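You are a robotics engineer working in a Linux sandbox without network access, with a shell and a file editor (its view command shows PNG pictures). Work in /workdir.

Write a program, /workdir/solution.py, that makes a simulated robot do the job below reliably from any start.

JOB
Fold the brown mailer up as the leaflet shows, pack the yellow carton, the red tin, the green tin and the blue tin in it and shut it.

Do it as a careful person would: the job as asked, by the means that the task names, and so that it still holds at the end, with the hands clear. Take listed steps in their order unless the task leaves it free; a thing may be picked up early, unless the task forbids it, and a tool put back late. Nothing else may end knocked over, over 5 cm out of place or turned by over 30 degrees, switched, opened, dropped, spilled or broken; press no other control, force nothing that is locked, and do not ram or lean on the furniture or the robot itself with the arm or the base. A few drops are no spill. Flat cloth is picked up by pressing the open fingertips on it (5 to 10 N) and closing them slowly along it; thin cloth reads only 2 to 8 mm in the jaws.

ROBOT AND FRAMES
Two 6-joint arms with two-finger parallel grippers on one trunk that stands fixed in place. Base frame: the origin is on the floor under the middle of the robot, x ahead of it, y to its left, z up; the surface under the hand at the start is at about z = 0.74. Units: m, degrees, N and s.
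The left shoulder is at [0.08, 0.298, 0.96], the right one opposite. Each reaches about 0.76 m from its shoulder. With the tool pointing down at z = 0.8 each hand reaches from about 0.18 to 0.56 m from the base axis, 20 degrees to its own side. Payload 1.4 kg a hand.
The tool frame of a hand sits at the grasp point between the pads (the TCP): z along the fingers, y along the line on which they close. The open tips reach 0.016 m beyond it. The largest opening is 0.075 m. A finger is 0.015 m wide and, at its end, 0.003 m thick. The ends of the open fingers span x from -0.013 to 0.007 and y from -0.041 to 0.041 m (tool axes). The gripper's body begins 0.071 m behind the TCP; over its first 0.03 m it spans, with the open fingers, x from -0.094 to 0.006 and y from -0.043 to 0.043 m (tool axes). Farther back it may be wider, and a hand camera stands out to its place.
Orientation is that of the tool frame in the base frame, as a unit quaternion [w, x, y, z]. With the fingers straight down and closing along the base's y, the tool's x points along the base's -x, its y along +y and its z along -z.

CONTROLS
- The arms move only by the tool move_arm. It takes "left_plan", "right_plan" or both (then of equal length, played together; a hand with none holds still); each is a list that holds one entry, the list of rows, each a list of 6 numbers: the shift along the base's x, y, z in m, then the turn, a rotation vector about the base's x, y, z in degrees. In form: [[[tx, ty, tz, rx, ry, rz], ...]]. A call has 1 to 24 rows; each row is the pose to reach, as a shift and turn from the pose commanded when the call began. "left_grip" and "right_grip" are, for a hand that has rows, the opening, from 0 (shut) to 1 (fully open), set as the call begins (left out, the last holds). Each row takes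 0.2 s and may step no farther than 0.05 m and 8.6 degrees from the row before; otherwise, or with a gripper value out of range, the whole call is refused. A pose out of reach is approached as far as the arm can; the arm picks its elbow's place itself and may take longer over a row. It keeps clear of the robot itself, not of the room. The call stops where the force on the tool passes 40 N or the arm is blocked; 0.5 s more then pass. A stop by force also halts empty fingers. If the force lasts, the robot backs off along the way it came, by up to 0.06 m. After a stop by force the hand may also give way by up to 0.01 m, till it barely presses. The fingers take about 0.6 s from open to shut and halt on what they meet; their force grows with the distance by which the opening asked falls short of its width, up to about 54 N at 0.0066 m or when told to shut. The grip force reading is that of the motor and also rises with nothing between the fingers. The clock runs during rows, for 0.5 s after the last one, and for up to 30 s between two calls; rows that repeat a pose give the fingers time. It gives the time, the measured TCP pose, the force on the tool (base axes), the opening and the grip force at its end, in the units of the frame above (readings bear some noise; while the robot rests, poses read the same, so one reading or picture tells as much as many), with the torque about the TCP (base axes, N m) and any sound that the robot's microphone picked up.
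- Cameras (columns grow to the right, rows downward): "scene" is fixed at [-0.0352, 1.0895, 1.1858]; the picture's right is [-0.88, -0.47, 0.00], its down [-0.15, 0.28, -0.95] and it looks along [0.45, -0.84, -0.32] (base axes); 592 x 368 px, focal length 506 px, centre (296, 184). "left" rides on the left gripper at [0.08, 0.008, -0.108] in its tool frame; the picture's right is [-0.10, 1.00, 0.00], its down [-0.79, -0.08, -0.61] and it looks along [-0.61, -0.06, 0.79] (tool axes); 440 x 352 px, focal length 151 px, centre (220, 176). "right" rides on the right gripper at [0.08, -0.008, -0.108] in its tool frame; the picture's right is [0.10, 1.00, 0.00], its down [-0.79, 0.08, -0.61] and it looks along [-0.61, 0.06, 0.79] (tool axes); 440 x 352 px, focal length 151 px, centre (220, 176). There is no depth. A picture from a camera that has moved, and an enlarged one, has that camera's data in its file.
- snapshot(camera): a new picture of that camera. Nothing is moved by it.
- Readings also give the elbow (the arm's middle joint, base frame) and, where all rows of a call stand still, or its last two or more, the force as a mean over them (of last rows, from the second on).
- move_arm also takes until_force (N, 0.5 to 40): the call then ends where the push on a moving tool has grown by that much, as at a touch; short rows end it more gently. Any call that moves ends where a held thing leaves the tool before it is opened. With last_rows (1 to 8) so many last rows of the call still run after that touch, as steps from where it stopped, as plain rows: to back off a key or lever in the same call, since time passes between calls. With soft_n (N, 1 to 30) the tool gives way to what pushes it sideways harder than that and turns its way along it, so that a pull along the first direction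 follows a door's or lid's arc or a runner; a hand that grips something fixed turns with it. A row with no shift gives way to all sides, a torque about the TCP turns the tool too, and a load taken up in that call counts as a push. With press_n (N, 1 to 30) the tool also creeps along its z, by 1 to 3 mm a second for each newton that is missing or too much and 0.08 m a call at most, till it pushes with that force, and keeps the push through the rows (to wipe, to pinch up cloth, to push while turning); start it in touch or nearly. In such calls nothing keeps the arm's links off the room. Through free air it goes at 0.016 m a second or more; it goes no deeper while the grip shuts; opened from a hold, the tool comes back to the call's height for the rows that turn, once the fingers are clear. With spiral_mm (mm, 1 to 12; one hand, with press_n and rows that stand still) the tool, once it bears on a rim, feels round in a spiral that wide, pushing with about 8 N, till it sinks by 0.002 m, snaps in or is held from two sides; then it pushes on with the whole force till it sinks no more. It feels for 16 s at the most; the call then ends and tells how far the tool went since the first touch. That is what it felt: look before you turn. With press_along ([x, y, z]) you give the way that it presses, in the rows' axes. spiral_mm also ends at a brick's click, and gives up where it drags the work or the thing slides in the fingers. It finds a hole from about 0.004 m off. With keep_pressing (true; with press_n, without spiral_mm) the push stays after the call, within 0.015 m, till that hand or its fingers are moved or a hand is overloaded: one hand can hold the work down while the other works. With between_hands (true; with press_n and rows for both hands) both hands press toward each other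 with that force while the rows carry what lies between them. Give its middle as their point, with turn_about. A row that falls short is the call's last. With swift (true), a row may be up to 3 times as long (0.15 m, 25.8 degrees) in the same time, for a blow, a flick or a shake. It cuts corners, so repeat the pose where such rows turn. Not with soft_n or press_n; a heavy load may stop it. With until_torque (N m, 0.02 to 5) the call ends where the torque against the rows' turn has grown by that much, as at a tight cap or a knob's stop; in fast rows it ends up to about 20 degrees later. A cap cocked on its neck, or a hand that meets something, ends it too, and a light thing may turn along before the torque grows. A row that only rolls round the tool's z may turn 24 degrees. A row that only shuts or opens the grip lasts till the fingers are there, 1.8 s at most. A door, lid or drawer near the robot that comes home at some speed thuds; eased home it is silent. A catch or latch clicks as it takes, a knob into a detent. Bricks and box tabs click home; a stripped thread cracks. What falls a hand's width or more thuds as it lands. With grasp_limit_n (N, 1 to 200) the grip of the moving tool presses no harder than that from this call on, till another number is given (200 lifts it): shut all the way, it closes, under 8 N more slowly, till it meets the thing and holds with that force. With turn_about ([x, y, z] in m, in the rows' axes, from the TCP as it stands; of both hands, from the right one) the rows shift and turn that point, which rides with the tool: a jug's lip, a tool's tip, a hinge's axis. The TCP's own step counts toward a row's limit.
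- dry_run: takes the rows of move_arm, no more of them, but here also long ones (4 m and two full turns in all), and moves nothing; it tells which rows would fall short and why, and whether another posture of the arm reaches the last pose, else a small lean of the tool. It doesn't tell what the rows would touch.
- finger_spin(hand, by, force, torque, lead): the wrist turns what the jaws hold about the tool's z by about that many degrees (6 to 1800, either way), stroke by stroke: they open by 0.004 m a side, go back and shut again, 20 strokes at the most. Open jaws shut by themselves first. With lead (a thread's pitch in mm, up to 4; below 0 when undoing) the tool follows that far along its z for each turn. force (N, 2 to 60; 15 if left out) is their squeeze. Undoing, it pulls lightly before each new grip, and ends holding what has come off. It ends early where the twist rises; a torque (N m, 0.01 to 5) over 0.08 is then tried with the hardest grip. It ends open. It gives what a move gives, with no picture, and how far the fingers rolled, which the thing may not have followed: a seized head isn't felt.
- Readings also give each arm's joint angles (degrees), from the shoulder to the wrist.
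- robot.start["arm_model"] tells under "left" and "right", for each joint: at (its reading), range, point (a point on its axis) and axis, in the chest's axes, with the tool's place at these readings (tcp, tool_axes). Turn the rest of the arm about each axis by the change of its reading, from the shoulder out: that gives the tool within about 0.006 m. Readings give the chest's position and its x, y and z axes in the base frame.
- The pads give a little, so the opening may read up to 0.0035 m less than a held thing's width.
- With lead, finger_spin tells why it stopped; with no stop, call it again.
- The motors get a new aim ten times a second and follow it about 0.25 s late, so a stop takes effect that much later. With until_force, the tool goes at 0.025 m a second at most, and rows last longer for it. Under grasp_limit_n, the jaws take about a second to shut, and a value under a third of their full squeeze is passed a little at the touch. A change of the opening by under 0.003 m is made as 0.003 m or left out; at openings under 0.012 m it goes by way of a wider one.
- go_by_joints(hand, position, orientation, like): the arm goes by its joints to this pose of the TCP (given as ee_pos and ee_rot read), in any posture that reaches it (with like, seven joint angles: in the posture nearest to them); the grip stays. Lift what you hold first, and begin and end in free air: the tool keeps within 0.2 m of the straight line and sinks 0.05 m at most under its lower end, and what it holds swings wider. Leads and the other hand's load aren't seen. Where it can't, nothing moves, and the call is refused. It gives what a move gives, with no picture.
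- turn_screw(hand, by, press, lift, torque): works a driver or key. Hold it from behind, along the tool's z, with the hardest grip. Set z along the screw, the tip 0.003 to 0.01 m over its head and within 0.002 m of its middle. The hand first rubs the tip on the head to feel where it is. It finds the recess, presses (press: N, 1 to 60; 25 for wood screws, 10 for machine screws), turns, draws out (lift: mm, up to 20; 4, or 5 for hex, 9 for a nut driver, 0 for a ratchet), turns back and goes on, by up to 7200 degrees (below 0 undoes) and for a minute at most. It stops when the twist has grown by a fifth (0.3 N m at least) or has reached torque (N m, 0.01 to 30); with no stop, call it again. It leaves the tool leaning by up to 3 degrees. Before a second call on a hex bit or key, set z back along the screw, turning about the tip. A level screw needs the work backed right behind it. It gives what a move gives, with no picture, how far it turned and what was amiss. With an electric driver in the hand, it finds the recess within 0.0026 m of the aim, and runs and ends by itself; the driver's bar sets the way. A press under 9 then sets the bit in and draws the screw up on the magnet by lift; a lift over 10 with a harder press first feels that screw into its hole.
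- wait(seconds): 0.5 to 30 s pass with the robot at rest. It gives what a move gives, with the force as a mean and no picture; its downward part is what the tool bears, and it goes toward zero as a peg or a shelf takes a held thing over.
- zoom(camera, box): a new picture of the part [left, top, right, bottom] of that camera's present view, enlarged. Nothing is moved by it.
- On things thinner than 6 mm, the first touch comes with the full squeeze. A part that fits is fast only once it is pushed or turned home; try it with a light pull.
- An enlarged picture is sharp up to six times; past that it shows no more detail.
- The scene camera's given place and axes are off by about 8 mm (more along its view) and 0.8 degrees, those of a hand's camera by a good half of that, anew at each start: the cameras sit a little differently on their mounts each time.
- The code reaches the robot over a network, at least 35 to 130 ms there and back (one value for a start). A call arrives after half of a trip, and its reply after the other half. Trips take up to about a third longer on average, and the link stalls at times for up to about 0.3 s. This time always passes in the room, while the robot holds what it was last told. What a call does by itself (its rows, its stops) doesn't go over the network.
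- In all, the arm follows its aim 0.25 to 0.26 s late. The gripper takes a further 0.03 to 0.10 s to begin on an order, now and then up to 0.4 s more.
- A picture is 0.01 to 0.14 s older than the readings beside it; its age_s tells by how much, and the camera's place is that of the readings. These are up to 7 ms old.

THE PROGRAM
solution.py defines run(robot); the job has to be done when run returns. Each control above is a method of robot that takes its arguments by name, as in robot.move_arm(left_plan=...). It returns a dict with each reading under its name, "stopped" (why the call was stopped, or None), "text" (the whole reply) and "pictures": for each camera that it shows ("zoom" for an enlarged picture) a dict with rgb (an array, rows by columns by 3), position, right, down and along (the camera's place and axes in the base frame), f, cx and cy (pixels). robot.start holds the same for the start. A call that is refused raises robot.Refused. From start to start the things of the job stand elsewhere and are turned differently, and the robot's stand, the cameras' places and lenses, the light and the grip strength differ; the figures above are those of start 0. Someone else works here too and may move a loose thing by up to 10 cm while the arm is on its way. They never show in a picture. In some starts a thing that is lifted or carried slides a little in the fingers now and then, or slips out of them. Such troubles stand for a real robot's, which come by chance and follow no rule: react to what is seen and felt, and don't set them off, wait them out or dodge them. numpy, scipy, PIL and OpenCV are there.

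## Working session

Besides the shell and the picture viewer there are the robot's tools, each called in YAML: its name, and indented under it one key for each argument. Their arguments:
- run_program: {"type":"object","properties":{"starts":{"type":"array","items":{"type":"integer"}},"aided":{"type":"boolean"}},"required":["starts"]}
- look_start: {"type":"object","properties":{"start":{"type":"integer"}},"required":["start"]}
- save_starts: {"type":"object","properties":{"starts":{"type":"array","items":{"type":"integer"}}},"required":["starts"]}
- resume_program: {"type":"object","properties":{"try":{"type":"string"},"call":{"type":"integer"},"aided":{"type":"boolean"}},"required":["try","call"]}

Start 0 reads:
t: 0.0
left_ee_pos: [0.3843, 0.2703, 0.9516]
left_ee_rot: [0.003, 0.002, 1.0, -0.001]
left_wrist_force: [-1.8, 0.4, -0.6]
left_wrist_torque: [0.0, -0.05, 0.03]
left_finger_gap: 0.0749
left_gripper_force: 0.1
left_joint angles: [4.6, 21.4, 0.0, 85.3, 72.9, 90.0, 4.4]
left_elbow: [0.1762, 0.2912, 1.206]
right_ee_pos: [0.2727, -0.0308, 0.9518]
right_ee_rot: [0.003, -0.002, 1.0, 0.001]
right_wrist_force: [-0.1, -1.1, -0.3]
right_wrist_torque: [0.01, -0.01, -0.02]
right_finger_gap: 0.0749
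right_gripper_force: 0.1
right_joint angles: [46.5, 22.0, 0.0, 84.6, 73.1, 90.3, 46.3]
right_elbow: [0.142, -0.214, 1.205]
chest position: [-0.0001, 0.0001, 0.9599]
chest axes: [[1.0, 0.0, 0.0], [0.0, 1.0, 0.0], [0.0, 0.0, 1.0]]
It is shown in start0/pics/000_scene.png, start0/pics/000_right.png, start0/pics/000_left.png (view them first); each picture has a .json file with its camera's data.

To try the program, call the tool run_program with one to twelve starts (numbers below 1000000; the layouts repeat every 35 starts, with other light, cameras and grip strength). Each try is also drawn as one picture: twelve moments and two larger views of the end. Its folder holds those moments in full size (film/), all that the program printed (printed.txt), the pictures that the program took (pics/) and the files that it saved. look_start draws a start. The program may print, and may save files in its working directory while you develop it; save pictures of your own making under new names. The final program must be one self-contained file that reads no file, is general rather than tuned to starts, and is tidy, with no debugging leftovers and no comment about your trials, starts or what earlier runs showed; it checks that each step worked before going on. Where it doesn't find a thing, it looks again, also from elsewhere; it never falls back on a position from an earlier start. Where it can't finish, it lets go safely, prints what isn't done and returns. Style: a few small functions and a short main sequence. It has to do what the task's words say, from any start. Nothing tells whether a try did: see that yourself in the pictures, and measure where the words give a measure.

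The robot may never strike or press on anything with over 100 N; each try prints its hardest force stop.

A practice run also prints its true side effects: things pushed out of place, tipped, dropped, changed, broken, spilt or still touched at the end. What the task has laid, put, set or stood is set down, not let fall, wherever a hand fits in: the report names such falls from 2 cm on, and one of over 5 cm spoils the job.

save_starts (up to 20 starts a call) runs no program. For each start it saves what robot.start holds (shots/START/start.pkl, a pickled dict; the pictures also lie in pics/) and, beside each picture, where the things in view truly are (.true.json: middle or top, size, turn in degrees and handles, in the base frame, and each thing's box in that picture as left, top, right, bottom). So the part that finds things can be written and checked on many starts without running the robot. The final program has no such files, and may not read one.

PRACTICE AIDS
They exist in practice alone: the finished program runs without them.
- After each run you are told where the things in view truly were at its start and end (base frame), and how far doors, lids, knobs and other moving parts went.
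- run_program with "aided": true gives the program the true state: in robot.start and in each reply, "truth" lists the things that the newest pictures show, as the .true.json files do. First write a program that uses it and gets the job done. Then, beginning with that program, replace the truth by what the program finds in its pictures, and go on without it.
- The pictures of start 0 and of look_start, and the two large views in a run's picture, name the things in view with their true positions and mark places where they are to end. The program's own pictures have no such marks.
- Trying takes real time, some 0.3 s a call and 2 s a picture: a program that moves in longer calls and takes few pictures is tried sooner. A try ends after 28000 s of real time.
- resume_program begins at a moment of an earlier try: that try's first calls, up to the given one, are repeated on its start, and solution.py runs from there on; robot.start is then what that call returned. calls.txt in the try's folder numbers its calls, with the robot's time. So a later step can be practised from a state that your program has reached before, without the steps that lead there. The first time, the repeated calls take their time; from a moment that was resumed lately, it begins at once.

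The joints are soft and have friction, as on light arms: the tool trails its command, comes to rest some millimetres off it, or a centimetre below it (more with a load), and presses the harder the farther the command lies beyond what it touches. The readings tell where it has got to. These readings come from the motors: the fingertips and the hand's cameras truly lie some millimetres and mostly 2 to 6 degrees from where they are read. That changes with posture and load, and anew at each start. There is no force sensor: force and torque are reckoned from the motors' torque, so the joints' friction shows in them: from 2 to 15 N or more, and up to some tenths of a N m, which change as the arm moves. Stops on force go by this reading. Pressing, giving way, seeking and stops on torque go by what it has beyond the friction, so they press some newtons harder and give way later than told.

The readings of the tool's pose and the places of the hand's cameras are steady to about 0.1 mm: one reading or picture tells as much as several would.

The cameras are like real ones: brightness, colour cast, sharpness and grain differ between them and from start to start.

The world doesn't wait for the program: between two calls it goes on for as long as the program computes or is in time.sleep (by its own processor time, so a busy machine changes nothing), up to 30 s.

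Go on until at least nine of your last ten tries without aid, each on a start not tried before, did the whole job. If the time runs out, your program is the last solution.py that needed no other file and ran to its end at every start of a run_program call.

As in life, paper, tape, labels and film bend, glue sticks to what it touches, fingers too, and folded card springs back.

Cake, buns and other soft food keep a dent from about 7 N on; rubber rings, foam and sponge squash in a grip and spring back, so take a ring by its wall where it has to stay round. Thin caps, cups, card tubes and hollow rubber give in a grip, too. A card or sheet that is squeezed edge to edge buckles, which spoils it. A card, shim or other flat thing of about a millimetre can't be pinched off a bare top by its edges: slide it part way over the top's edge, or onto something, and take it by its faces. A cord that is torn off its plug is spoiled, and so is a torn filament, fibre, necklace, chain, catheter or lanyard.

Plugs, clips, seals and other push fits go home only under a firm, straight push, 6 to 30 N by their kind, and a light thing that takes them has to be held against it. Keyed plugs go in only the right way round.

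```bash
cd /workdir; ls -laR . | head -50; cat start0/pics/*.json; nproc; python3 -c "import cv2, scipy, numpy; print(cv2.__version__, scipy.__version__, numpy.__version__)"
```

```text
.:
total 16
drwxr-xr-x  4 agent agent 4096 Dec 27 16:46 .
drwxr-xr-x 22 root  root  4096 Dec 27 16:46 ..
drwxr-xr-x  2 agent agent 4096 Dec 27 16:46 pics
drwxr-xr-x  3 agent agent 4096 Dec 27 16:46 start0

./pics:
total 8
drwxr-xr-x 2 agent agent 4096 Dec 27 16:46 .
drwxr-xr-x 4 agent agent 4096 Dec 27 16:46 ..

./start0:
total 12
drwxr-xr-x 3 agent agent 4096 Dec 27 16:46 .
drwxr-xr-x 4 agent agent 4096 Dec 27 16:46 ..
drwxr-xr-x 2 agent agent 4096 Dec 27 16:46 pics

./start0/pics:
total 780
drwxr-xr-x 2 agent agent   4096 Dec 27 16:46 .
drwxr-xr-x 3 agent agent   4096 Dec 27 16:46 ..
-rw-r--r-- 1 agent agent    200 Jan  1  1970 000_left.json
-rw-r--r-- 1 agent agent 200850 Jan  1  1970 000_left.png
-rw-r--r-- 1 agent agent    200 Jan  1  1970 000_right.json
-rw-r--r-- 1 agent agent 232345 Jan  1  1970 000_right.png
-rw-r--r-- 1 agent agent    200 Jan  1  1970 000_scene.json
-rw-r--r-- 1 agent agent 338617 Jan  1  1970 000_scene.png
{"position": [0.3034, 0.2786, 1.0593], "right": [0.1011, 0.9949, -0.0015], "down": [0.7835, -0.0786, 0.6165], "along": [0.6132, -0.0634, -0.7874], "f": 151.2, "cx": 220.0, "cy": 176.0, "age_s": 0.017}{"position": [0.1923, -0.0389, 1.0601], "right": [-0.1013, 0.9948, -0.0007], "down": [0.7819, 0.0799, 0.6183], "along": [0.6151, 0.0621, -0.7859], "f": 151.2, "cx": 220.0, "cy": 176.0, "age_s": 0.036}{"position": [-0.0352, 1.0895, 1.1858], "right": [-0.8815, -0.4722, 0.0], "down": [-0.1502, 0.2804, -0.9481], "along": [0.4477, -0.8357, -0.3181], "f": 505.5, "cx": 296.0, "cy": 184.0, "age_s": 0.037}2
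4.12.0 1.16.1 2.3.5
```

View /workdir/start0/pics/000_scene.png

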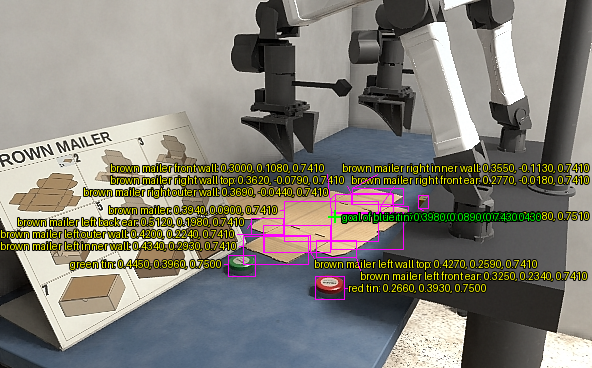

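View /workdir/start0/pics/000_right.png

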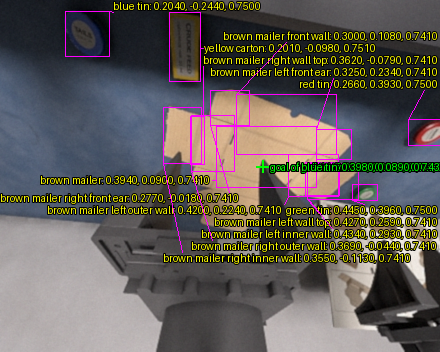

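View /workdir/start0/pics/000_left.png

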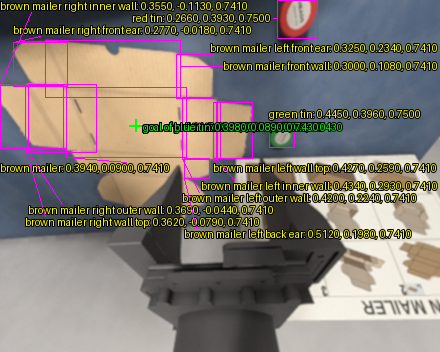

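save_starts:
  starts: [0,1,2,3,4,5,6,7,8,9,10,11,12,13,14,15,16,17,18,19]

```text
shots/0: start.pkl, pics/000_scene.true.json, pics/000_right.true.json, pics/000_left.true.json
shots/1: start.pkl, pics/000_scene.true.json, pics/000_right.true.json, pics/000_left.true.json
shots/2: start.pkl, pics/000_scene.true.json, pics/000_right.true.json, pics/000_left.true.json
shots/3: start.pkl, pics/000_scene.true.json, pics/000_right.true.json, pics/000_left.true.json
shots/4: start.pkl, pics/000_scene.true.json, pics/000_right.true.json, pics/000_left.true.json
shots/5: start.pkl, pics/000_scene.true.json, pics/000_right.true.json, pics/000_left.true.json
shots/6: start.pkl, pics/000_scene.true.json, pics/000_right.true.json, pics/000_left.true.json
shots/7: start.pkl, pics/000_scene.true.json, pics/000_right.true.json, pics/000_left.true.json
shots/8: start.pkl, pics/000_scene.true.json, pics/000_right.true.json, pics/000_left.true.json
shots/9: start.pkl, pics/000_scene.true.json, pics/000_right.true.json, pics/000_left.true.json
shots/10: start.pkl, pics/000_scene.true.json, pics/000_right.true.json, pics/000_left.true.json
shots/11: start.pkl, pics/000_scene.true.json, pics/000_right.true.json, pics/000_left.true.json
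shots/12: start.pkl, pics/000_scene.true.json, pics/000_right.true.json, pics/000_left.true.json
shots/13: start.pkl, pics/000_scene.true.json, pics/000_right.true.json, pics/000_left.true.json
shots/14: start.pkl, pics/000_scene.true.json, pics/000_right.true.json, pics/000_left.true.json
shots/15: start.pkl, pics/000_scene.true.json, pics/000_right.true.json, pics/000_left.true.json
shots/16: start.pkl, pics/000_scene.true.json, pics/000_right.true.json, pics/000_left.true.json
shots/17: start.pkl, pics/000_scene.true.json, pics/000_right.true.json, pics/000_left.true.json
shots/18: start.pkl, pics/000_scene.true.json, pics/000_right.true.json, pics/000_left.true.json
shots/19: start.pkl, pics/000_scene.true.json, pics/000_right.true.json, pics/000_left.true.json
```

```bash
cd /workdir; ls -R shots/0; python3 -c "
import json
d=json.load(open('shots/0/pics/000_scene.true.json'))
print(type(d))
for x in (d if isinstance(d,list) else d.items()): print(x)
"; python3 -c "
import pickle
d=pickle.load(open('shots/0/start.pkl','rb'))
for k,v in d.items():
    if k=='pictures': print({c:{kk:(vv.shape if hasattr(vv,'shape') else vv) for kk,vv in p.items()} for c,p in v.items()})
    else: print(k, v)
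"
```

```text
shots/0:
pics
start.pkl

shots/0/pics:
000_left.json
000_left.png
000_left.true.json
000_right.json
000_right.png
000_right.true.json
000_scene.json
000_scene.png
000_scene.true.json
<class 'dict'>
('time_s', 0.0)
('things', [{'name': 'brown mailer', 'centre': [0.394, 0.09, 0.741], 'size': [0.206, 0.128, 0.003], 'yaw': -101.0, 'tilt': 0, 'foot_top_z': [0.74, 0.743], 'box': [284, 201, 378, 241]}, {'name': 'yellow carton', 'centre': [0.201, -0.098, 0.751], 'size': [0.075, 0.04, 0.022], 'yaw': 2.0, 'tilt': 0, 'foot_top_z': [0.74, 0.762], 'box': [418, 195, 428, 208]}, {'name': 'brown mailer inside', 'top': [0.398, 0.089, 0.743], 'size': [0.162, 0.101], 'yaw': -101.0}, {'name': 'red tin', 'centre': [0.266, 0.393, 0.75], 'size': [0.048, 0.048, 0.02], 'yaw': 20.0, 'tilt': 0, 'foot_top_z': [0.74, 0.76], 'box': [315, 276, 344, 299]}, {'name': 'green tin', 'centre': [0.445, 0.396, 0.75], 'size': [0.048, 0.048, 0.02], 'yaw': -23.0, 'tilt': 0, 'foot_top_z': [0.74, 0.76], 'box': [228, 255, 255, 276]}, {'name': 'blue tin', 'centre': [0.204, -0.244, 0.75], 'size': [0.048, 0.048, 0.02], 'yaw': 75.0, 'tilt': 0, 'foot_top_z': [0.74, 0.76]}, {'name': 'brown mailer right front ear', 'centre': [0.277, -0.018, 0.741], 'handles': [[0.276, -0.042, 0.741]], 'moves': 'turns', 'axis': [-0.98, 0.19, 0.0], 'pivot': [0.28, 0.01, 0.741], 'now': -0.0, 'shut_open': [90.0, 0.0], 'box': [380, 206, 408, 219]}, {'name': 'brown mailer left wall top', 'centre': [0.427, 0.259, 0.741], 'moves': 'turns', 'axis': [0.98, -0.19, 0.0], 'pivot': [0.426, 0.255, 0.741], 'now': 0.0, 'shut_open': [90.0, 0.0], 'box': [264, 235, 310, 252]}, {'name': 'brown mailer left inner wall', 'centre': [0.434, 0.293, 0.741], 'handles': [[0.438, 0.317, 0.741]], 'moves': 'turns', 'axis': [0.98, -0.19, 0.0], 'pivot': [0.428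, 0.262, 0.741], 'now': 0.0, 'shut_open': [90.0, 0.0], 'box': [243, 236, 308, 264]}, {'name': 'brown mailer left outer wall', 'centre': [0.42, 0.224, 0.741], 'moves': 'turns', 'axis': [0.98, -0.19, 0.0], 'pivot': [0.414, 0.191, 0.741], 'now': 0.0, 'shut_open': [90.0, 0.0], 'box': [263, 225, 330, 252]}, {'name': 'brown mailer left front ear', 'centre': [0.325, 0.234, 0.741], 'handles': [[0.334, 0.256, 0.741]], 'moves': 'turns', 'axis': [0.98, -0.19, 0.0], 'pivot': [0.318, 0.206, 0.741], 'now': -0.0, 'shut_open': [90.0, 0.0], 'box': [316, 240, 356, 257]}, {'name': 'brown mailer right outer wall', 'centre': [0.369, -0.044, 0.741], 'moves': 'turns', 'axis': [-0.98, 0.19, 0.0], 'pivot': [0.375, -0.011, 0.741], 'now': 0.0, 'shut_open': [90.0, 0.0], 'box': [335, 194, 393, 213]}, {'name': 'brown mailer right wall top', 'centre': [0.362, -0.079, 0.741], 'moves': 'turns', 'axis': [-0.98, 0.19, 0.0], 'pivot': [0.363, -0.075, 0.741], 'now': 0.0, 'shut_open': [90.0, 0.0], 'box': [351, 193, 392, 204]}, {'name': 'brown mailer right inner wall', 'centre': [0.355, -0.113, 0.741], 'handles': [[0.351, -0.137, 0.741]], 'moves': 'turns', 'axis': [-0.98, 0.19, 0.0], 'pivot': [0.361, -0.082, 0.741], 'now': 0.0, 'shut_open': [90.0, 0.0], 'box': [352, 188, 403, 204]}, {'name': 'brown mailer front wall', 'centre': [0.3, 0.108, 0.741], 'moves': 'turns', 'axis': [0.19, 0.98, 0.0], 'pivot': [0.332, 0.102, 0.741], 'now': 0.0, 'shut_open': [90.0, 0.0], 'box': [331, 212, 403, 249]}, {'name': 'brown mailer left back ear', 'centre': [0.512, 0.198, 0.741], 'handles': [[0.513, 0.222, 0.741]], 'moves': 'turns', 'axis': [0.98, -0.19, 0.0], 'pivot': [0.509, 0.17, 0.741], 'now': 0.0, 'shut_open': [90.0, 0.0], 'box': [251, 218, 283, 234]}])
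stopped None
text t: 0.0
left_ee_pos: [0.3843, 0.2703, 0.9516]
left_ee_rot: [0.003, 0.002, 1.0, -0.001]
left_wrist_force: [-1.8, 0.4, -0.6]
left_wrist_torque: [0.0, -0.05, 0.03]
left_finger_gap: 0.0749
left_gripper_force: 0.1
left_joint angles: [4.6, 21.4, 0.0, 85.3, 72.9, 90.0, 4.4]
left_elbow: [0.1762, 0.2912, 1.206]
right_ee_pos: [0.2727, -0.0308, 0.9518]
right_ee_rot: [0.003, -0.002, 1.0, 0.001]
right_wrist_force: [-0.1, -1.1, -0.3]
right_wrist_torque: [0.01, -0.01, -0.02]
right_finger_gap: 0.0749
right_gripper_force: 0.1
right_joint angles: [46.5, 22.0, 0.0, 84.6, 73.1, 90.3, 46.3]
right_elbow: [0.142, -0.214, 1.205]
chest position: [-0.0001, 0.0001, 0.9599]
chest axes: [[1.0, 0.0, 0.0], [0.0, 1.0, 0.0], [0.0, 0.0, 1.0]]
t 0.0
left_ee_pos [0.3843, 0.2703, 0.9516]
left_ee_rot [0.003, 0.002, 1.0, -0.001]
left_wrist_force [-1.8, 0.4, -0.6]
left_wrist_torque [0.0, -0.05, 0.03]
left_finger_gap 0.0749
left_gripper_force 0.1
left_joint angles [4.6, 21.4, 0.0, 85.3, 72.9, 90.0, 4.4]
left_elbow [0.1762, 0.2912, 1.206]
right_ee_pos [0.2727, -0.0308, 0.9518]
right_ee_rot [0.003, -0.002, 1.0, 0.001]
right_wrist_force [-0.1, -1.1, -0.3]
right_wrist_torque [0.01, -0.01, -0.02]
right_finger_gap 0.0749
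right_gripper_force 0.1
right_joint angles [46.5, 22.0, 0.0, 84.6, 73.1, 90.3, 46.3]
right_elbow [0.142, -0.214, 1.205]
chest position [-0.0001, 0.0001, 0.9599]
chest axes [[1.0, 0.0, 0.0], [0.0, 1.0, 0.0], [0.0, 0.0, 1.0]]
{'scene': {'position': (3,), 'right': (3,), 'down': (3,), 'along': (3,), 'f': 505.5, 'cx': 296.0, 'cy': 184.0, 'age_s': 0.037, 'rgb': (368, 592, 3)}, 'right': {'position': (3,), 'right': (3,), 'down': (3,), 'along': (3,), 'f': 151.2, 'cx': 220.0, 'cy': 176.0, 'age_s': 0.036, 'rgb': (352, 440, 3)}, 'left': {'position': (3,), 'right': (3,), 'down': (3,), 'along': (3,), 'f': 151.2, 'cx': 220.0, 'cy': 176.0, 'age_s': 0.017, 'rgb': (352, 440, 3)}}
arm_model {'left': {'at': [4.61, 21.45, 0.0, 85.35, 72.92, 89.95, 4.4], 'range': [[-148.0, 173.0], [-88.0, 118.0], [0.0, 0.0], [2.0, 175.0], [-88.0, 88.0], [2.0, 178.0], [-118.0, 118.0]], 'point': [[0.06, 0.3, -0.0409], [0.0799, 0.2984, 0.0], [0.0799, 0.2984, 0.0], [0.1762, 0.2906, 0.2457], [0.4272, 0.2704, 0.2324], [0.467, 0.2672, 0.1586], [0.4278, 0.2703, 0.1231]], 'axis': [[0.0, 0.0, -1.0], [0.0803, 0.9968, 0.0], [0.0, 0.0, 0.0], [0.0803, 0.9968, 0.0], [0.0803, 0.9968, 0.0], [0.9968, -0.0803, 0.005], [-0.0049, 0.0012, 1.0]], 'slides': [False, False, False, False, False, False, False], 'tcp': [0.3844, 0.2703, -0.0082], 'tool_axes': [[-1.0, 0.0036, -0.005], [0.0036, 1.0, -0.0012], [0.0049, -0.0012, -1.0]]}, 'right': {'at': [46.49, 21.97, 0.0, 84.63, 73.06, 90.27, 46.3], 'range': [[-148.0, 173.0], [-88.0, 118.0], [0.0, 0.0], [2.0, 175.0], [-88.0, 88.0], [2.0, 178.0], [-118.0, 118.0]], 'point': [[0.06, -0.3, -0.0409], [0.0738, -0.2855, 0.0], [0.0738, -0.2855, 0.0], [0.1417, -0.2139, 0.2448], [0.3152, -0.0311, 0.2324], [0.3427, -0.0022, 0.1586], [0.3158, -0.0308, 0.1231]], 'axis': [[0.0, 0.0, 1.0], [-0.7253, 0.6885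, 0.0], [0.0, 0.0, 0.0], [-0.7253, 0.6885, 0.0], [-0.7253, 0.6885, 0.0], [-0.6885, -0.7252, -0.0061], [0.0077, 0.0011, -1.0]], 'slides': [False, False, False, False, False, False, False], 'tcp': [0.2728, -0.0308, -0.0083], 'tool_axes': [[-1.0, -0.0032, -0.0077], [-0.0032, 1.0, 0.0011], [0.0077, 0.0011, -1.0]]}}
```

```bash
cd /workdir; python3 -c "
from PIL import Image
im=Image.open('shots/0/pics/000_scene.png'); im.resize((im.width*3,im.height*3),Image.LANCZOS).save('/tmp/a.png')
"
```

```text
(no output)
```

View /tmp/a.png

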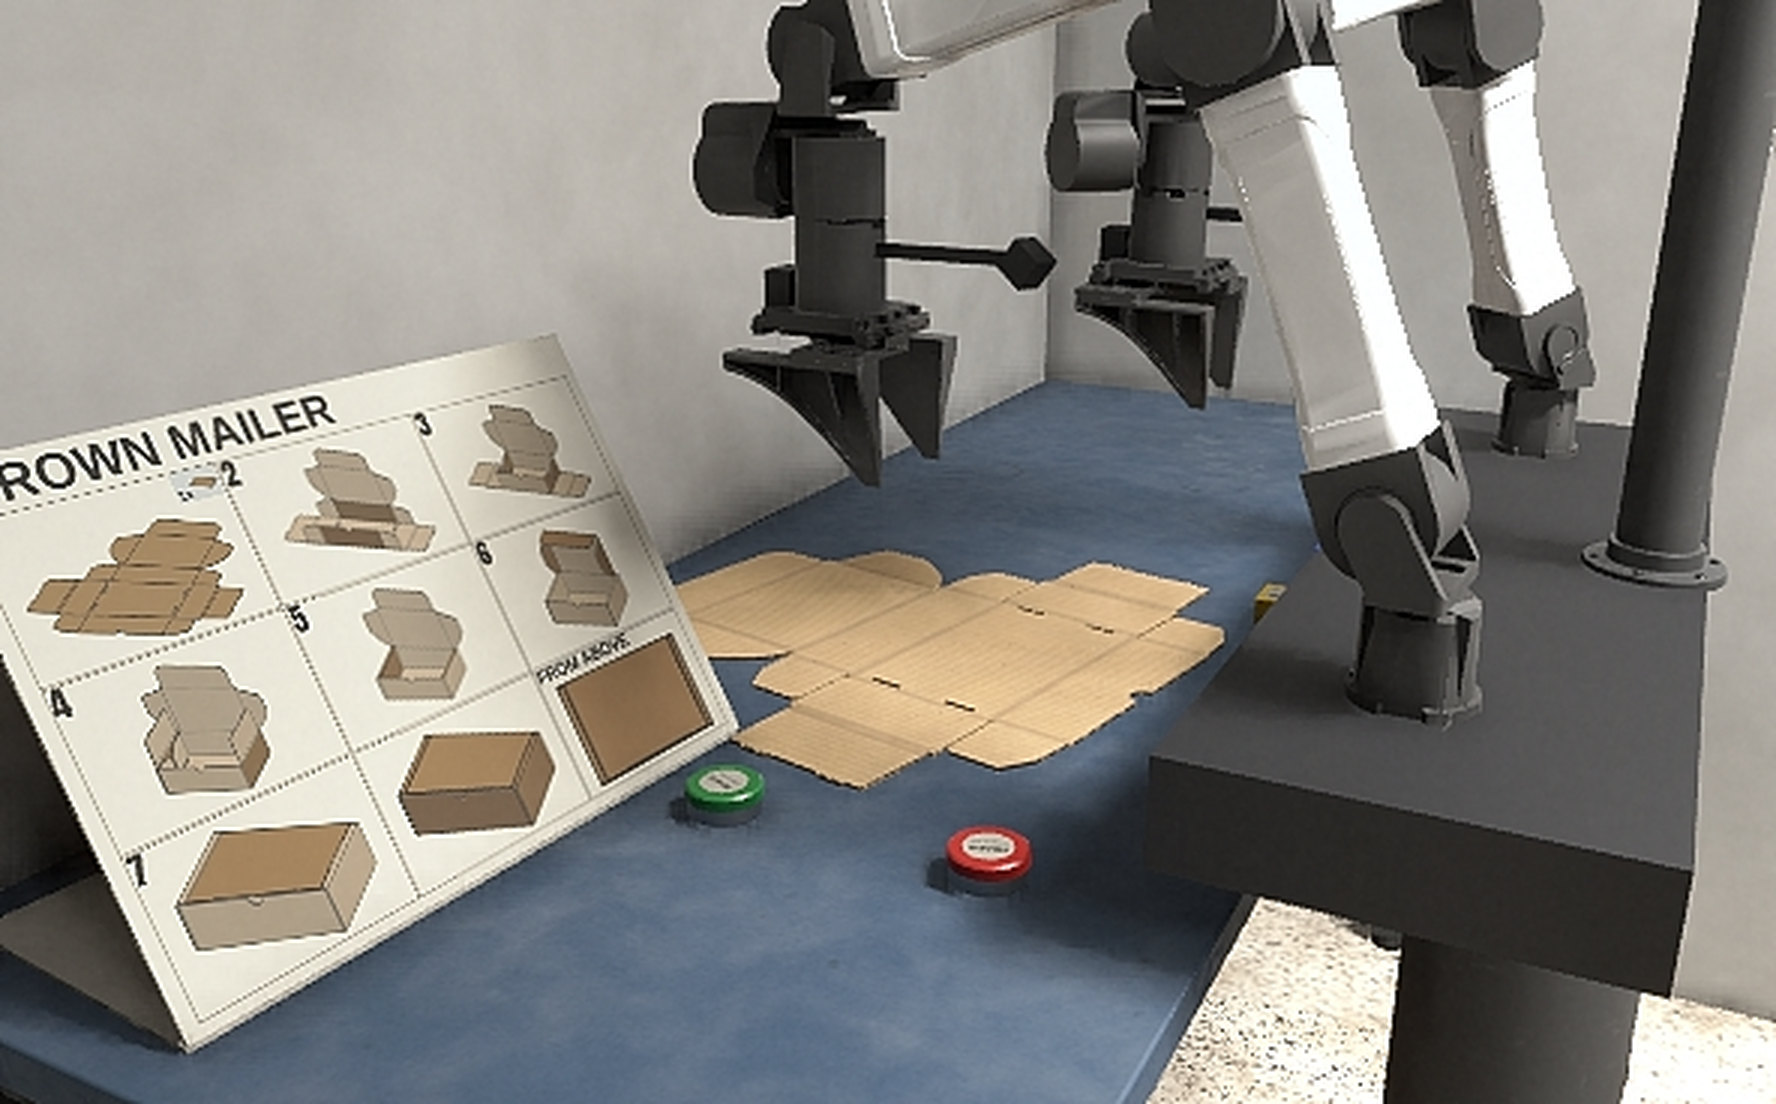

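```bash
cd /workdir; python3 -c "
from PIL import Image
W=Image.new('RGB',(592*3,368*4))
for i in range(12):
    W.paste(Image.open(f'shots/{i}/pics/000_scene.png'),((i%3)*592,(i//3)*368))
W.save('/tmp/a.png')
"
python3 -c "
import json,pickle
for s in range(20):
    T={}
    for c in ['scene','left','right']:
        for t in json.load(open(f'shots/{s}/pics/000_{c}.true.json'))['things']: T[t['name']]=t
    d=pickle.load(open(f'shots/{s}/start.pkl','rb'))
    print(s, d['left_ee_pos'], d['right_ee_pos'], d['pictures']['scene']['position'], d['chest position'])
    for n,t in T.items():
        if 'moves' not in t: print('   ',n,t.get('centre',t.get('top')),t['size'],t['yaw'])
"
```

```text
0 [0.3843, 0.2703, 0.9516] [0.2727, -0.0308, 0.9518] [-0.0352  1.0895  1.1858] [-0.0001, 0.0001, 0.9599]
    brown mailer [0.394, 0.09, 0.741] [0.206, 0.128, 0.003] -101.0
    yellow carton [0.201, -0.098, 0.751] [0.075, 0.04, 0.022] 2.0
    brown mailer inside [0.398, 0.089, 0.743] [0.162, 0.101] -101.0
    red tin [0.266, 0.393, 0.75] [0.048, 0.048, 0.02] 20.0
    green tin [0.445, 0.396, 0.75] [0.048, 0.048, 0.02] -23.0
    blue tin [0.204, -0.244, 0.75] [0.048, 0.048, 0.02] 75.0
1 [0.28, 0.1813, 1.0227] [0.3678, -0.4624, 0.9516] [0.1495 1.04   1.1853] [0.0, -0.0, 0.96]
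    brown mailer [0.426, 0.153, 0.741] [0.206, 0.128, 0.003] -103.0
    yellow carton [0.611, -0.138, 0.751] [0.075, 0.04, 0.022] -60.0
    brown mailer inside [0.43, 0.152, 0.743] [0.162, 0.101] -103.0
    red tin [0.585, 0.323, 0.75] [0.048, 0.048, 0.02] -95.0
    green tin [0.581, 0.423, 0.75] [0.048, 0.048, 0.02] -136.0
    blue tin [0.497, -0.311, 0.75] [0.048, 0.048, 0.02] -94.0
2 [0.3157, 0.1099, 0.952] [0.3342, -0.2099, 0.979] [-0.2492  1.1644  1.4002] [0.0001, 0.0002, 0.9601]
    brown mailer [0.309, -0.028, 0.741] [0.206, 0.128, 0.003] -98.0
    yellow carton [0.377, -0.406, 0.751] [0.075, 0.04, 0.022] -22.0
    brown mailer inside [0.313, -0.029, 0.743] [0.162, 0.101] -98.0
    red tin [0.398, 0.273, 0.75] [0.048, 0.048, 0.02] -35.0
    green tin [0.448, 0.178, 0.75] [0.048, 0.048, 0.02] -97.0
    blue tin [0.259, -0.339, 0.75] [0.048, 0.048, 0.02] -143.0
3 [0.3473, 0.1881, 0.952] [0.3109, -0.1255, 1.0024] [0.1065 1.0147 1.0985] [0.0001, -0.0, 0.96]
    brown mailer [0.409, 0.044, 0.741] [0.206, 0.128, 0.003] -102.0
    yellow carton [0.407, -0.295, 0.751] [0.075, 0.04, 0.022] -52.0
    brown mailer inside [0.413, 0.043, 0.743] [0.162, 0.101] -102.0
    red tin [0.297, 0.311, 0.75] [0.048, 0.048, 0.02] -78.0
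    green tin [0.39, 0.312, 0.75] [0.048, 0.048, 0.02] 101.0
    blue tin [0.498, -0.206, 0.75] [0.048, 0.048, 0.02] -96.0
4 [0.3164, 0.102, 0.9523] [0.2618, -0.464, 0.9988] [0.1524 0.9262 1.2198] [0.0, 0.0, 0.9601]
    brown mailer [0.424, -0.016, 0.741] [0.206, 0.128, 0.003] -122.0
    yellow carton [0.609, -0.336, 0.751] [0.075, 0.04, 0.022] 12.0
    brown mailer inside [0.428, -0.018, 0.743] [0.162, 0.101] -122.0
    red tin [0.519, 0.417, 0.75] [0.048, 0.048, 0.02] 119.0
    green tin [0.523, 0.294, 0.75] [0.048, 0.048, 0.02] 30.0
    blue tin [0.473, -0.329, 0.75] [0.048, 0.048, 0.02] 128.0
5 [0.3247, 0.0787, 0.952] [0.3766, -0.2044, 0.9524] [0.1067 0.9464 1.221 ] [-0.0, -0.0, 0.9601]
    brown mailer [0.333, -0.05, 0.741] [0.206, 0.128, 0.003] -90.0
    yellow carton [0.304, -0.343, 0.751] [0.075, 0.04, 0.022] 176.0
    brown mailer inside [0.337, -0.05, 0.743] [0.162, 0.101] -90.0
    red tin [0.274, 0.276, 0.75] [0.048, 0.048, 0.02] 125.0
    green tin [0.427, 0.25, 0.75] [0.048, 0.048, 0.02] 134.0
    blue tin [0.425, -0.421, 0.75] [0.048, 0.048, 0.02] -58.0
6 [0.2612, 0.0774, 1.0136] [0.2883, -0.1681, 0.9938] [0.0101 0.8522 1.303 ] [-0.0, -0.0001, 0.9599]
    brown mailer [0.442, -0.016, 0.741] [0.206, 0.128, 0.003] -81.0
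    yellow carton [0.637, -0.343, 0.751] [0.075, 0.04, 0.022] -27.0
    brown mailer inside [0.446, -0.015, 0.743] [0.162, 0.101] -81.0
    red tin [0.516, 0.26, 0.75] [0.048, 0.048, 0.02] 91.0
    green tin [0.558, 0.176, 0.75] [0.048, 0.048, 0.02] -49.0
    blue tin [0.351, -0.37, 0.75] [0.048, 0.048, 0.02] 139.0
7 [0.2742, 0.0089, 0.952] [0.2963, -0.2608, 0.9919] [0.079  0.8704 1.149 ] [-0.0, -0.0001, 0.9599]
    brown mailer [0.283, -0.076, 0.741] [0.206, 0.128, 0.003] -122.0
    yellow carton [0.206, -0.376, 0.751] [0.075, 0.04, 0.022] 113.0
    brown mailer inside [0.287, -0.078, 0.743] [0.162, 0.101] -122.0
    red tin [0.274, 0.206, 0.75] [0.048, 0.048, 0.02] -175.0
    green tin [0.417, 0.22, 0.75] [0.048, 0.048, 0.02] -131.0
    blue tin [0.289, -0.523, 0.75] [0.048, 0.048, 0.02] 92.0
8 [0.313, 0.1143, 0.9843] [0.3201, -0.0959, 0.9783] [-0.2202  1.1861  1.4238] [0.0001, -0.0001, 0.9599]
    brown mailer [0.336, 0.009, 0.741] [0.206, 0.128, 0.003] -105.0
    yellow carton [0.21, -0.316, 0.751] [0.075, 0.04, 0.022] -15.0
    brown mailer inside [0.339, 0.008, 0.743] [0.162, 0.101] -105.0
    red tin [0.228, 0.318, 0.75] [0.048, 0.048, 0.02] -8.0
    green tin [0.395, 0.379, 0.75] [0.048, 0.048, 0.02] 19.0
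    blue tin [0.453, -0.342, 0.75] [0.048, 0.048, 0.02] 34.0
9 [0.3249, 0.2219, 0.9746] [0.2714, -0.0385, 0.9516] [-0.5041  1.5079  1.496 ] [-0.0001, 0.0001, 0.96]
    brown mailer [0.366, 0.075, 0.741] [0.206, 0.128, 0.003] -89.0
    yellow carton [0.323, -0.299, 0.751] [0.075, 0.04, 0.022] 96.0
    brown mailer inside [0.37, 0.075, 0.743] [0.162, 0.101] -89.0
    red tin [0.3, 0.374, 0.75] [0.048, 0.048, 0.02] -49.0
    green tin [0.384, 0.387, 0.75] [0.048, 0.048, 0.02] -121.0
    blue tin [0.511, -0.189, 0.75] [0.048, 0.048, 0.02] -62.0
10 [0.3079, 0.13, 0.9951] [0.3106, -0.1228, 0.991] [0.2319 1.0049 1.2016] [-0.0001, 0.0, 0.96]
    brown mailer [0.449, 0.02, 0.741] [0.206, 0.128, 0.003] -98.0
    yellow carton [0.553, -0.351, 0.751] [0.075, 0.04, 0.022] -172.0
    brown mailer inside [0.453, 0.02, 0.743] [0.162, 0.101] -98.0
    red tin [0.322, 0.293, 0.75] [0.048, 0.048, 0.02] 35.0
    green tin [0.507, 0.404, 0.75] [0.048, 0.048, 0.02] -163.0
    blue tin [0.302, -0.232, 0.75] [0.048, 0.048, 0.02] 132.0
11 [0.312, 0.1153, 0.9525] [0.3259, -0.2224, 0.9517] [0.0866 0.9245 1.2921] [-0.0001, -0.0, 0.9601]
    brown mailer [0.411, -0.043, 0.741] [0.206, 0.128, 0.003] -106.0
    yellow carton [0.425, -0.44, 0.751] [0.075, 0.04, 0.022] 133.0
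    brown mailer inside [0.415, -0.044, 0.743] [0.162, 0.101] -106.0
    red tin [0.342, 0.206, 0.75] [0.048, 0.048, 0.02] -45.0
    green tin [0.535, 0.3, 0.75] [0.048, 0.048, 0.02] 31.0
    blue tin [0.684, -0.27, 0.75] [0.048, 0.048, 0.02] 48.0
12 [0.3153, 0.1103, 0.9527] [0.3531, -0.1779, 0.9531] [-0.0487  1.0193  1.2295] [0.0001, -0.0, 0.9601]
    brown mailer [0.326, -0.021, 0.741] [0.206, 0.128, 0.003] -102.0
    yellow carton [0.453, -0.303, 0.751] [0.075, 0.04, 0.022] -6.0
    brown mailer inside [0.33, -0.022, 0.743] [0.162, 0.101] -102.0
    red tin [0.269, 0.283, 0.75] [0.048, 0.048, 0.02] -12.0
    green tin [0.454, 0.36, 0.75] [0.048, 0.048, 0.02] 133.0
    blue tin [0.249, -0.343, 0.75] [0.048, 0.048, 0.02] 82.0
13 [0.3051, 0.2504, 1.01] [0.3724, -0.4538, 0.9495] [0.1524 1.0814 1.1246] [-0.0001, 0.0001, 0.9599]
    brown mailer [0.27, 0.081, 0.741] [0.206, 0.128, 0.003] -102.0
    yellow carton [0.552, -0.126, 0.751] [0.075, 0.04, 0.022] 24.0
    brown mailer inside [0.274, 0.08, 0.743] [0.162, 0.101] -102.0
    red tin [0.342, 0.406, 0.75] [0.048, 0.048, 0.02] -31.0
    green tin [0.445, 0.379, 0.75] [0.048, 0.048, 0.02] 160.0
    blue tin [0.306, -0.299, 0.75] [0.048, 0.048, 0.02] 116.0
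14 [0.3002, 0.1449, 1.0239] [0.2661, -0.0634, 0.9854] [-0.0233  1.0682  1.1342] [0.0, -0.0, 0.9598]
    brown mailer [0.372, 0.043, 0.741] [0.206, 0.128, 0.003] -92.0
    yellow carton [0.529, -0.175, 0.751] [0.075, 0.04, 0.022] -54.0
    brown mailer inside [0.376, 0.043, 0.743] [0.162, 0.101] -92.0
    red tin [0.313, 0.359, 0.75] [0.048, 0.048, 0.02] 120.0
    green tin [0.526, 0.245, 0.75] [0.048, 0.048, 0.02] -123.0
    blue tin [0.27, -0.25, 0.75] [0.048, 0.048, 0.02] -76.0
15 [0.2677, 0.0597, 1.0051] [0.3596, -0.1626, 0.952] [-0.0535  0.8956  1.3202] [0.0, -0.0001, 0.9599]
    brown mailer [0.416, -0.066, 0.741] [0.206, 0.128, 0.003] -83.0
    yellow carton [0.643, -0.285, 0.751] [0.075, 0.04, 0.022] -2.0
    brown mailer inside [0.42, -0.066, 0.743] [0.162, 0.101] -83.0
    red tin [0.432, 0.281, 0.75] [0.048, 0.048, 0.02] 92.0
    green tin [0.532, 0.264, 0.75] [0.048, 0.048, 0.02] -117.0
    blue tin [0.344, -0.382, 0.75] [0.048, 0.048, 0.02] 31.0
16 [0.3515, 0.1786, 0.9523] [0.3188, -0.0997, 0.9794] [-0.1125  0.8583  1.279 ] [-0.0, 0.0002, 0.96]
    brown mailer [0.273, 0.024, 0.741] [0.206, 0.128, 0.003] -109.0
    yellow carton [0.391, -0.291, 0.751] [0.075, 0.04, 0.022] 123.0
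    brown mailer inside [0.277, 0.023, 0.743] [0.162, 0.101] -109.0
    red tin [0.209, 0.271, 0.75] [0.048, 0.048, 0.02] -143.0
    green tin [0.327, 0.313, 0.75] [0.048, 0.048, 0.02] -129.0
    blue tin [0.492, -0.257, 0.75] [0.048, 0.048, 0.02] 37.0
17 [0.2708, 0.0344, 0.9521] [0.249, -0.5956, 0.9522] [0.1765 0.8685 1.2512] [-0.0001, -0.0001, 0.96]
    brown mailer [0.324, -0.134, 0.741] [0.206, 0.128, 0.003] -82.0
    yellow carton [0.546, -0.324, 0.751] [0.075, 0.04, 0.022] -52.0
    brown mailer inside [0.328, -0.134, 0.743] [0.162, 0.101] -82.0
    red tin [0.237, 0.205, 0.75] [0.048, 0.048, 0.02] -14.0
    green tin [0.452, 0.162, 0.75] [0.048, 0.048, 0.02] -14.0
    blue tin [0.4, -0.45, 0.75] [0.048, 0.048, 0.02] -133.0
18 [0.2983, 0.1522, 1.0211] [0.2994, -0.1468, 1.0165] [0.0825 0.8853 1.2229] [0.0001, -0.0001, 0.96]
    brown mailer [0.406, 0.004, 0.741] [0.206, 0.128, 0.003] -104.0
    yellow carton [0.454, -0.366, 0.751] [0.075, 0.04, 0.022] 128.0
    brown mailer inside [0.41, 0.003, 0.743] [0.162, 0.101] -104.0
    red tin [0.322, 0.264, 0.75] [0.048, 0.048, 0.02] -147.0
    green tin [0.525, 0.279, 0.75] [0.048, 0.048, 0.02] 77.0
    blue tin [0.692, -0.243, 0.75] [0.048, 0.048, 0.02] 150.0
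19 [0.3112, 0.1202, 1.0033] [0.3066, -0.1308, 0.9865] [-0.1578  0.9705  1.1683] [-0.0001, 0.0, 0.96]
    brown mailer [0.439, -0.025, 0.741] [0.206, 0.128, 0.003] -106.0
    yellow carton [0.516, -0.301, 0.751] [0.075, 0.04, 0.022] 102.0
    brown mailer inside [0.443, -0.026, 0.743] [0.162, 0.101] -106.0
    red tin [0.448, 0.313, 0.75] [0.048, 0.048, 0.02] 35.0
    green tin [0.438, 0.482, 0.75] [0.048, 0.048, 0.02] -42.0
    blue tin [0.317, -0.322, 0.75] [0.048, 0.048, 0.02] 8.0
```

View /tmp/a.png

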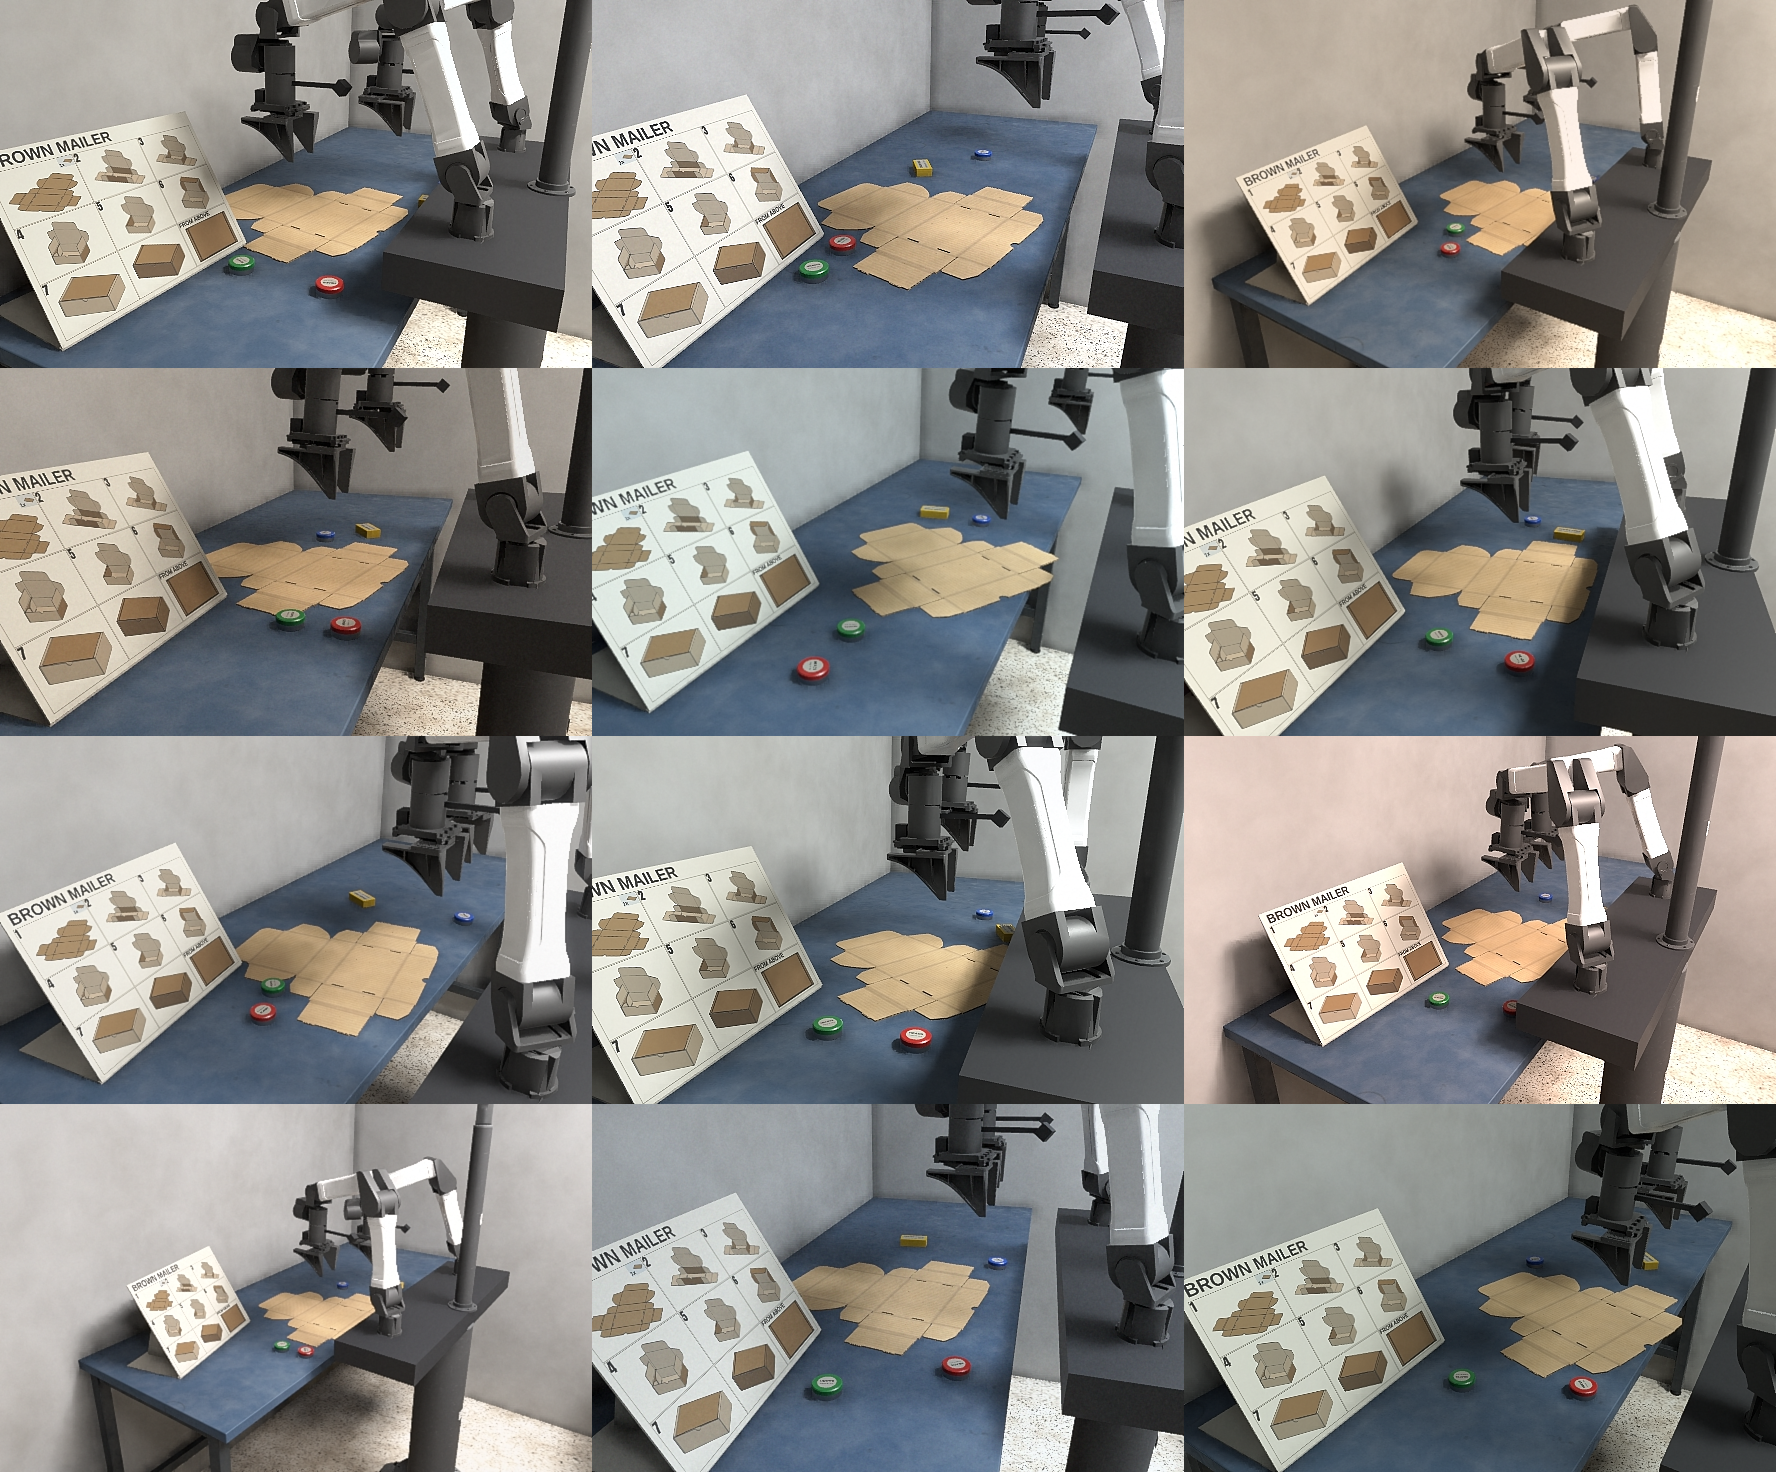

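```bash
cd /workdir; cat > solution.py <<'E'
import numpy as np
from PIL import Image
def run(robot):
    print(robot.start.keys())
    for t in robot.start.get('truth',[]): print(t)
    boxes=[[0,110,110,200],[60,95,170,185],[110,90,220,180],[0,190,110,280],[70,150,180,240],[120,130,230,220],[30,250,140,340],[100,210,210,300],[150,180,260,270],[200,140,470,290]]
    for i,b in enumerate(boxes):
        r=robot.zoom(camera='scene',box=b)
        p=r['pictures']['zoom']
        print({k:(v.shape if k=='rgb' else v) for k,v in p.items()}, r['text'])
        Image.fromarray(p['rgb']).save(f'z{i}.png')
E
```

```text
(no output)
```

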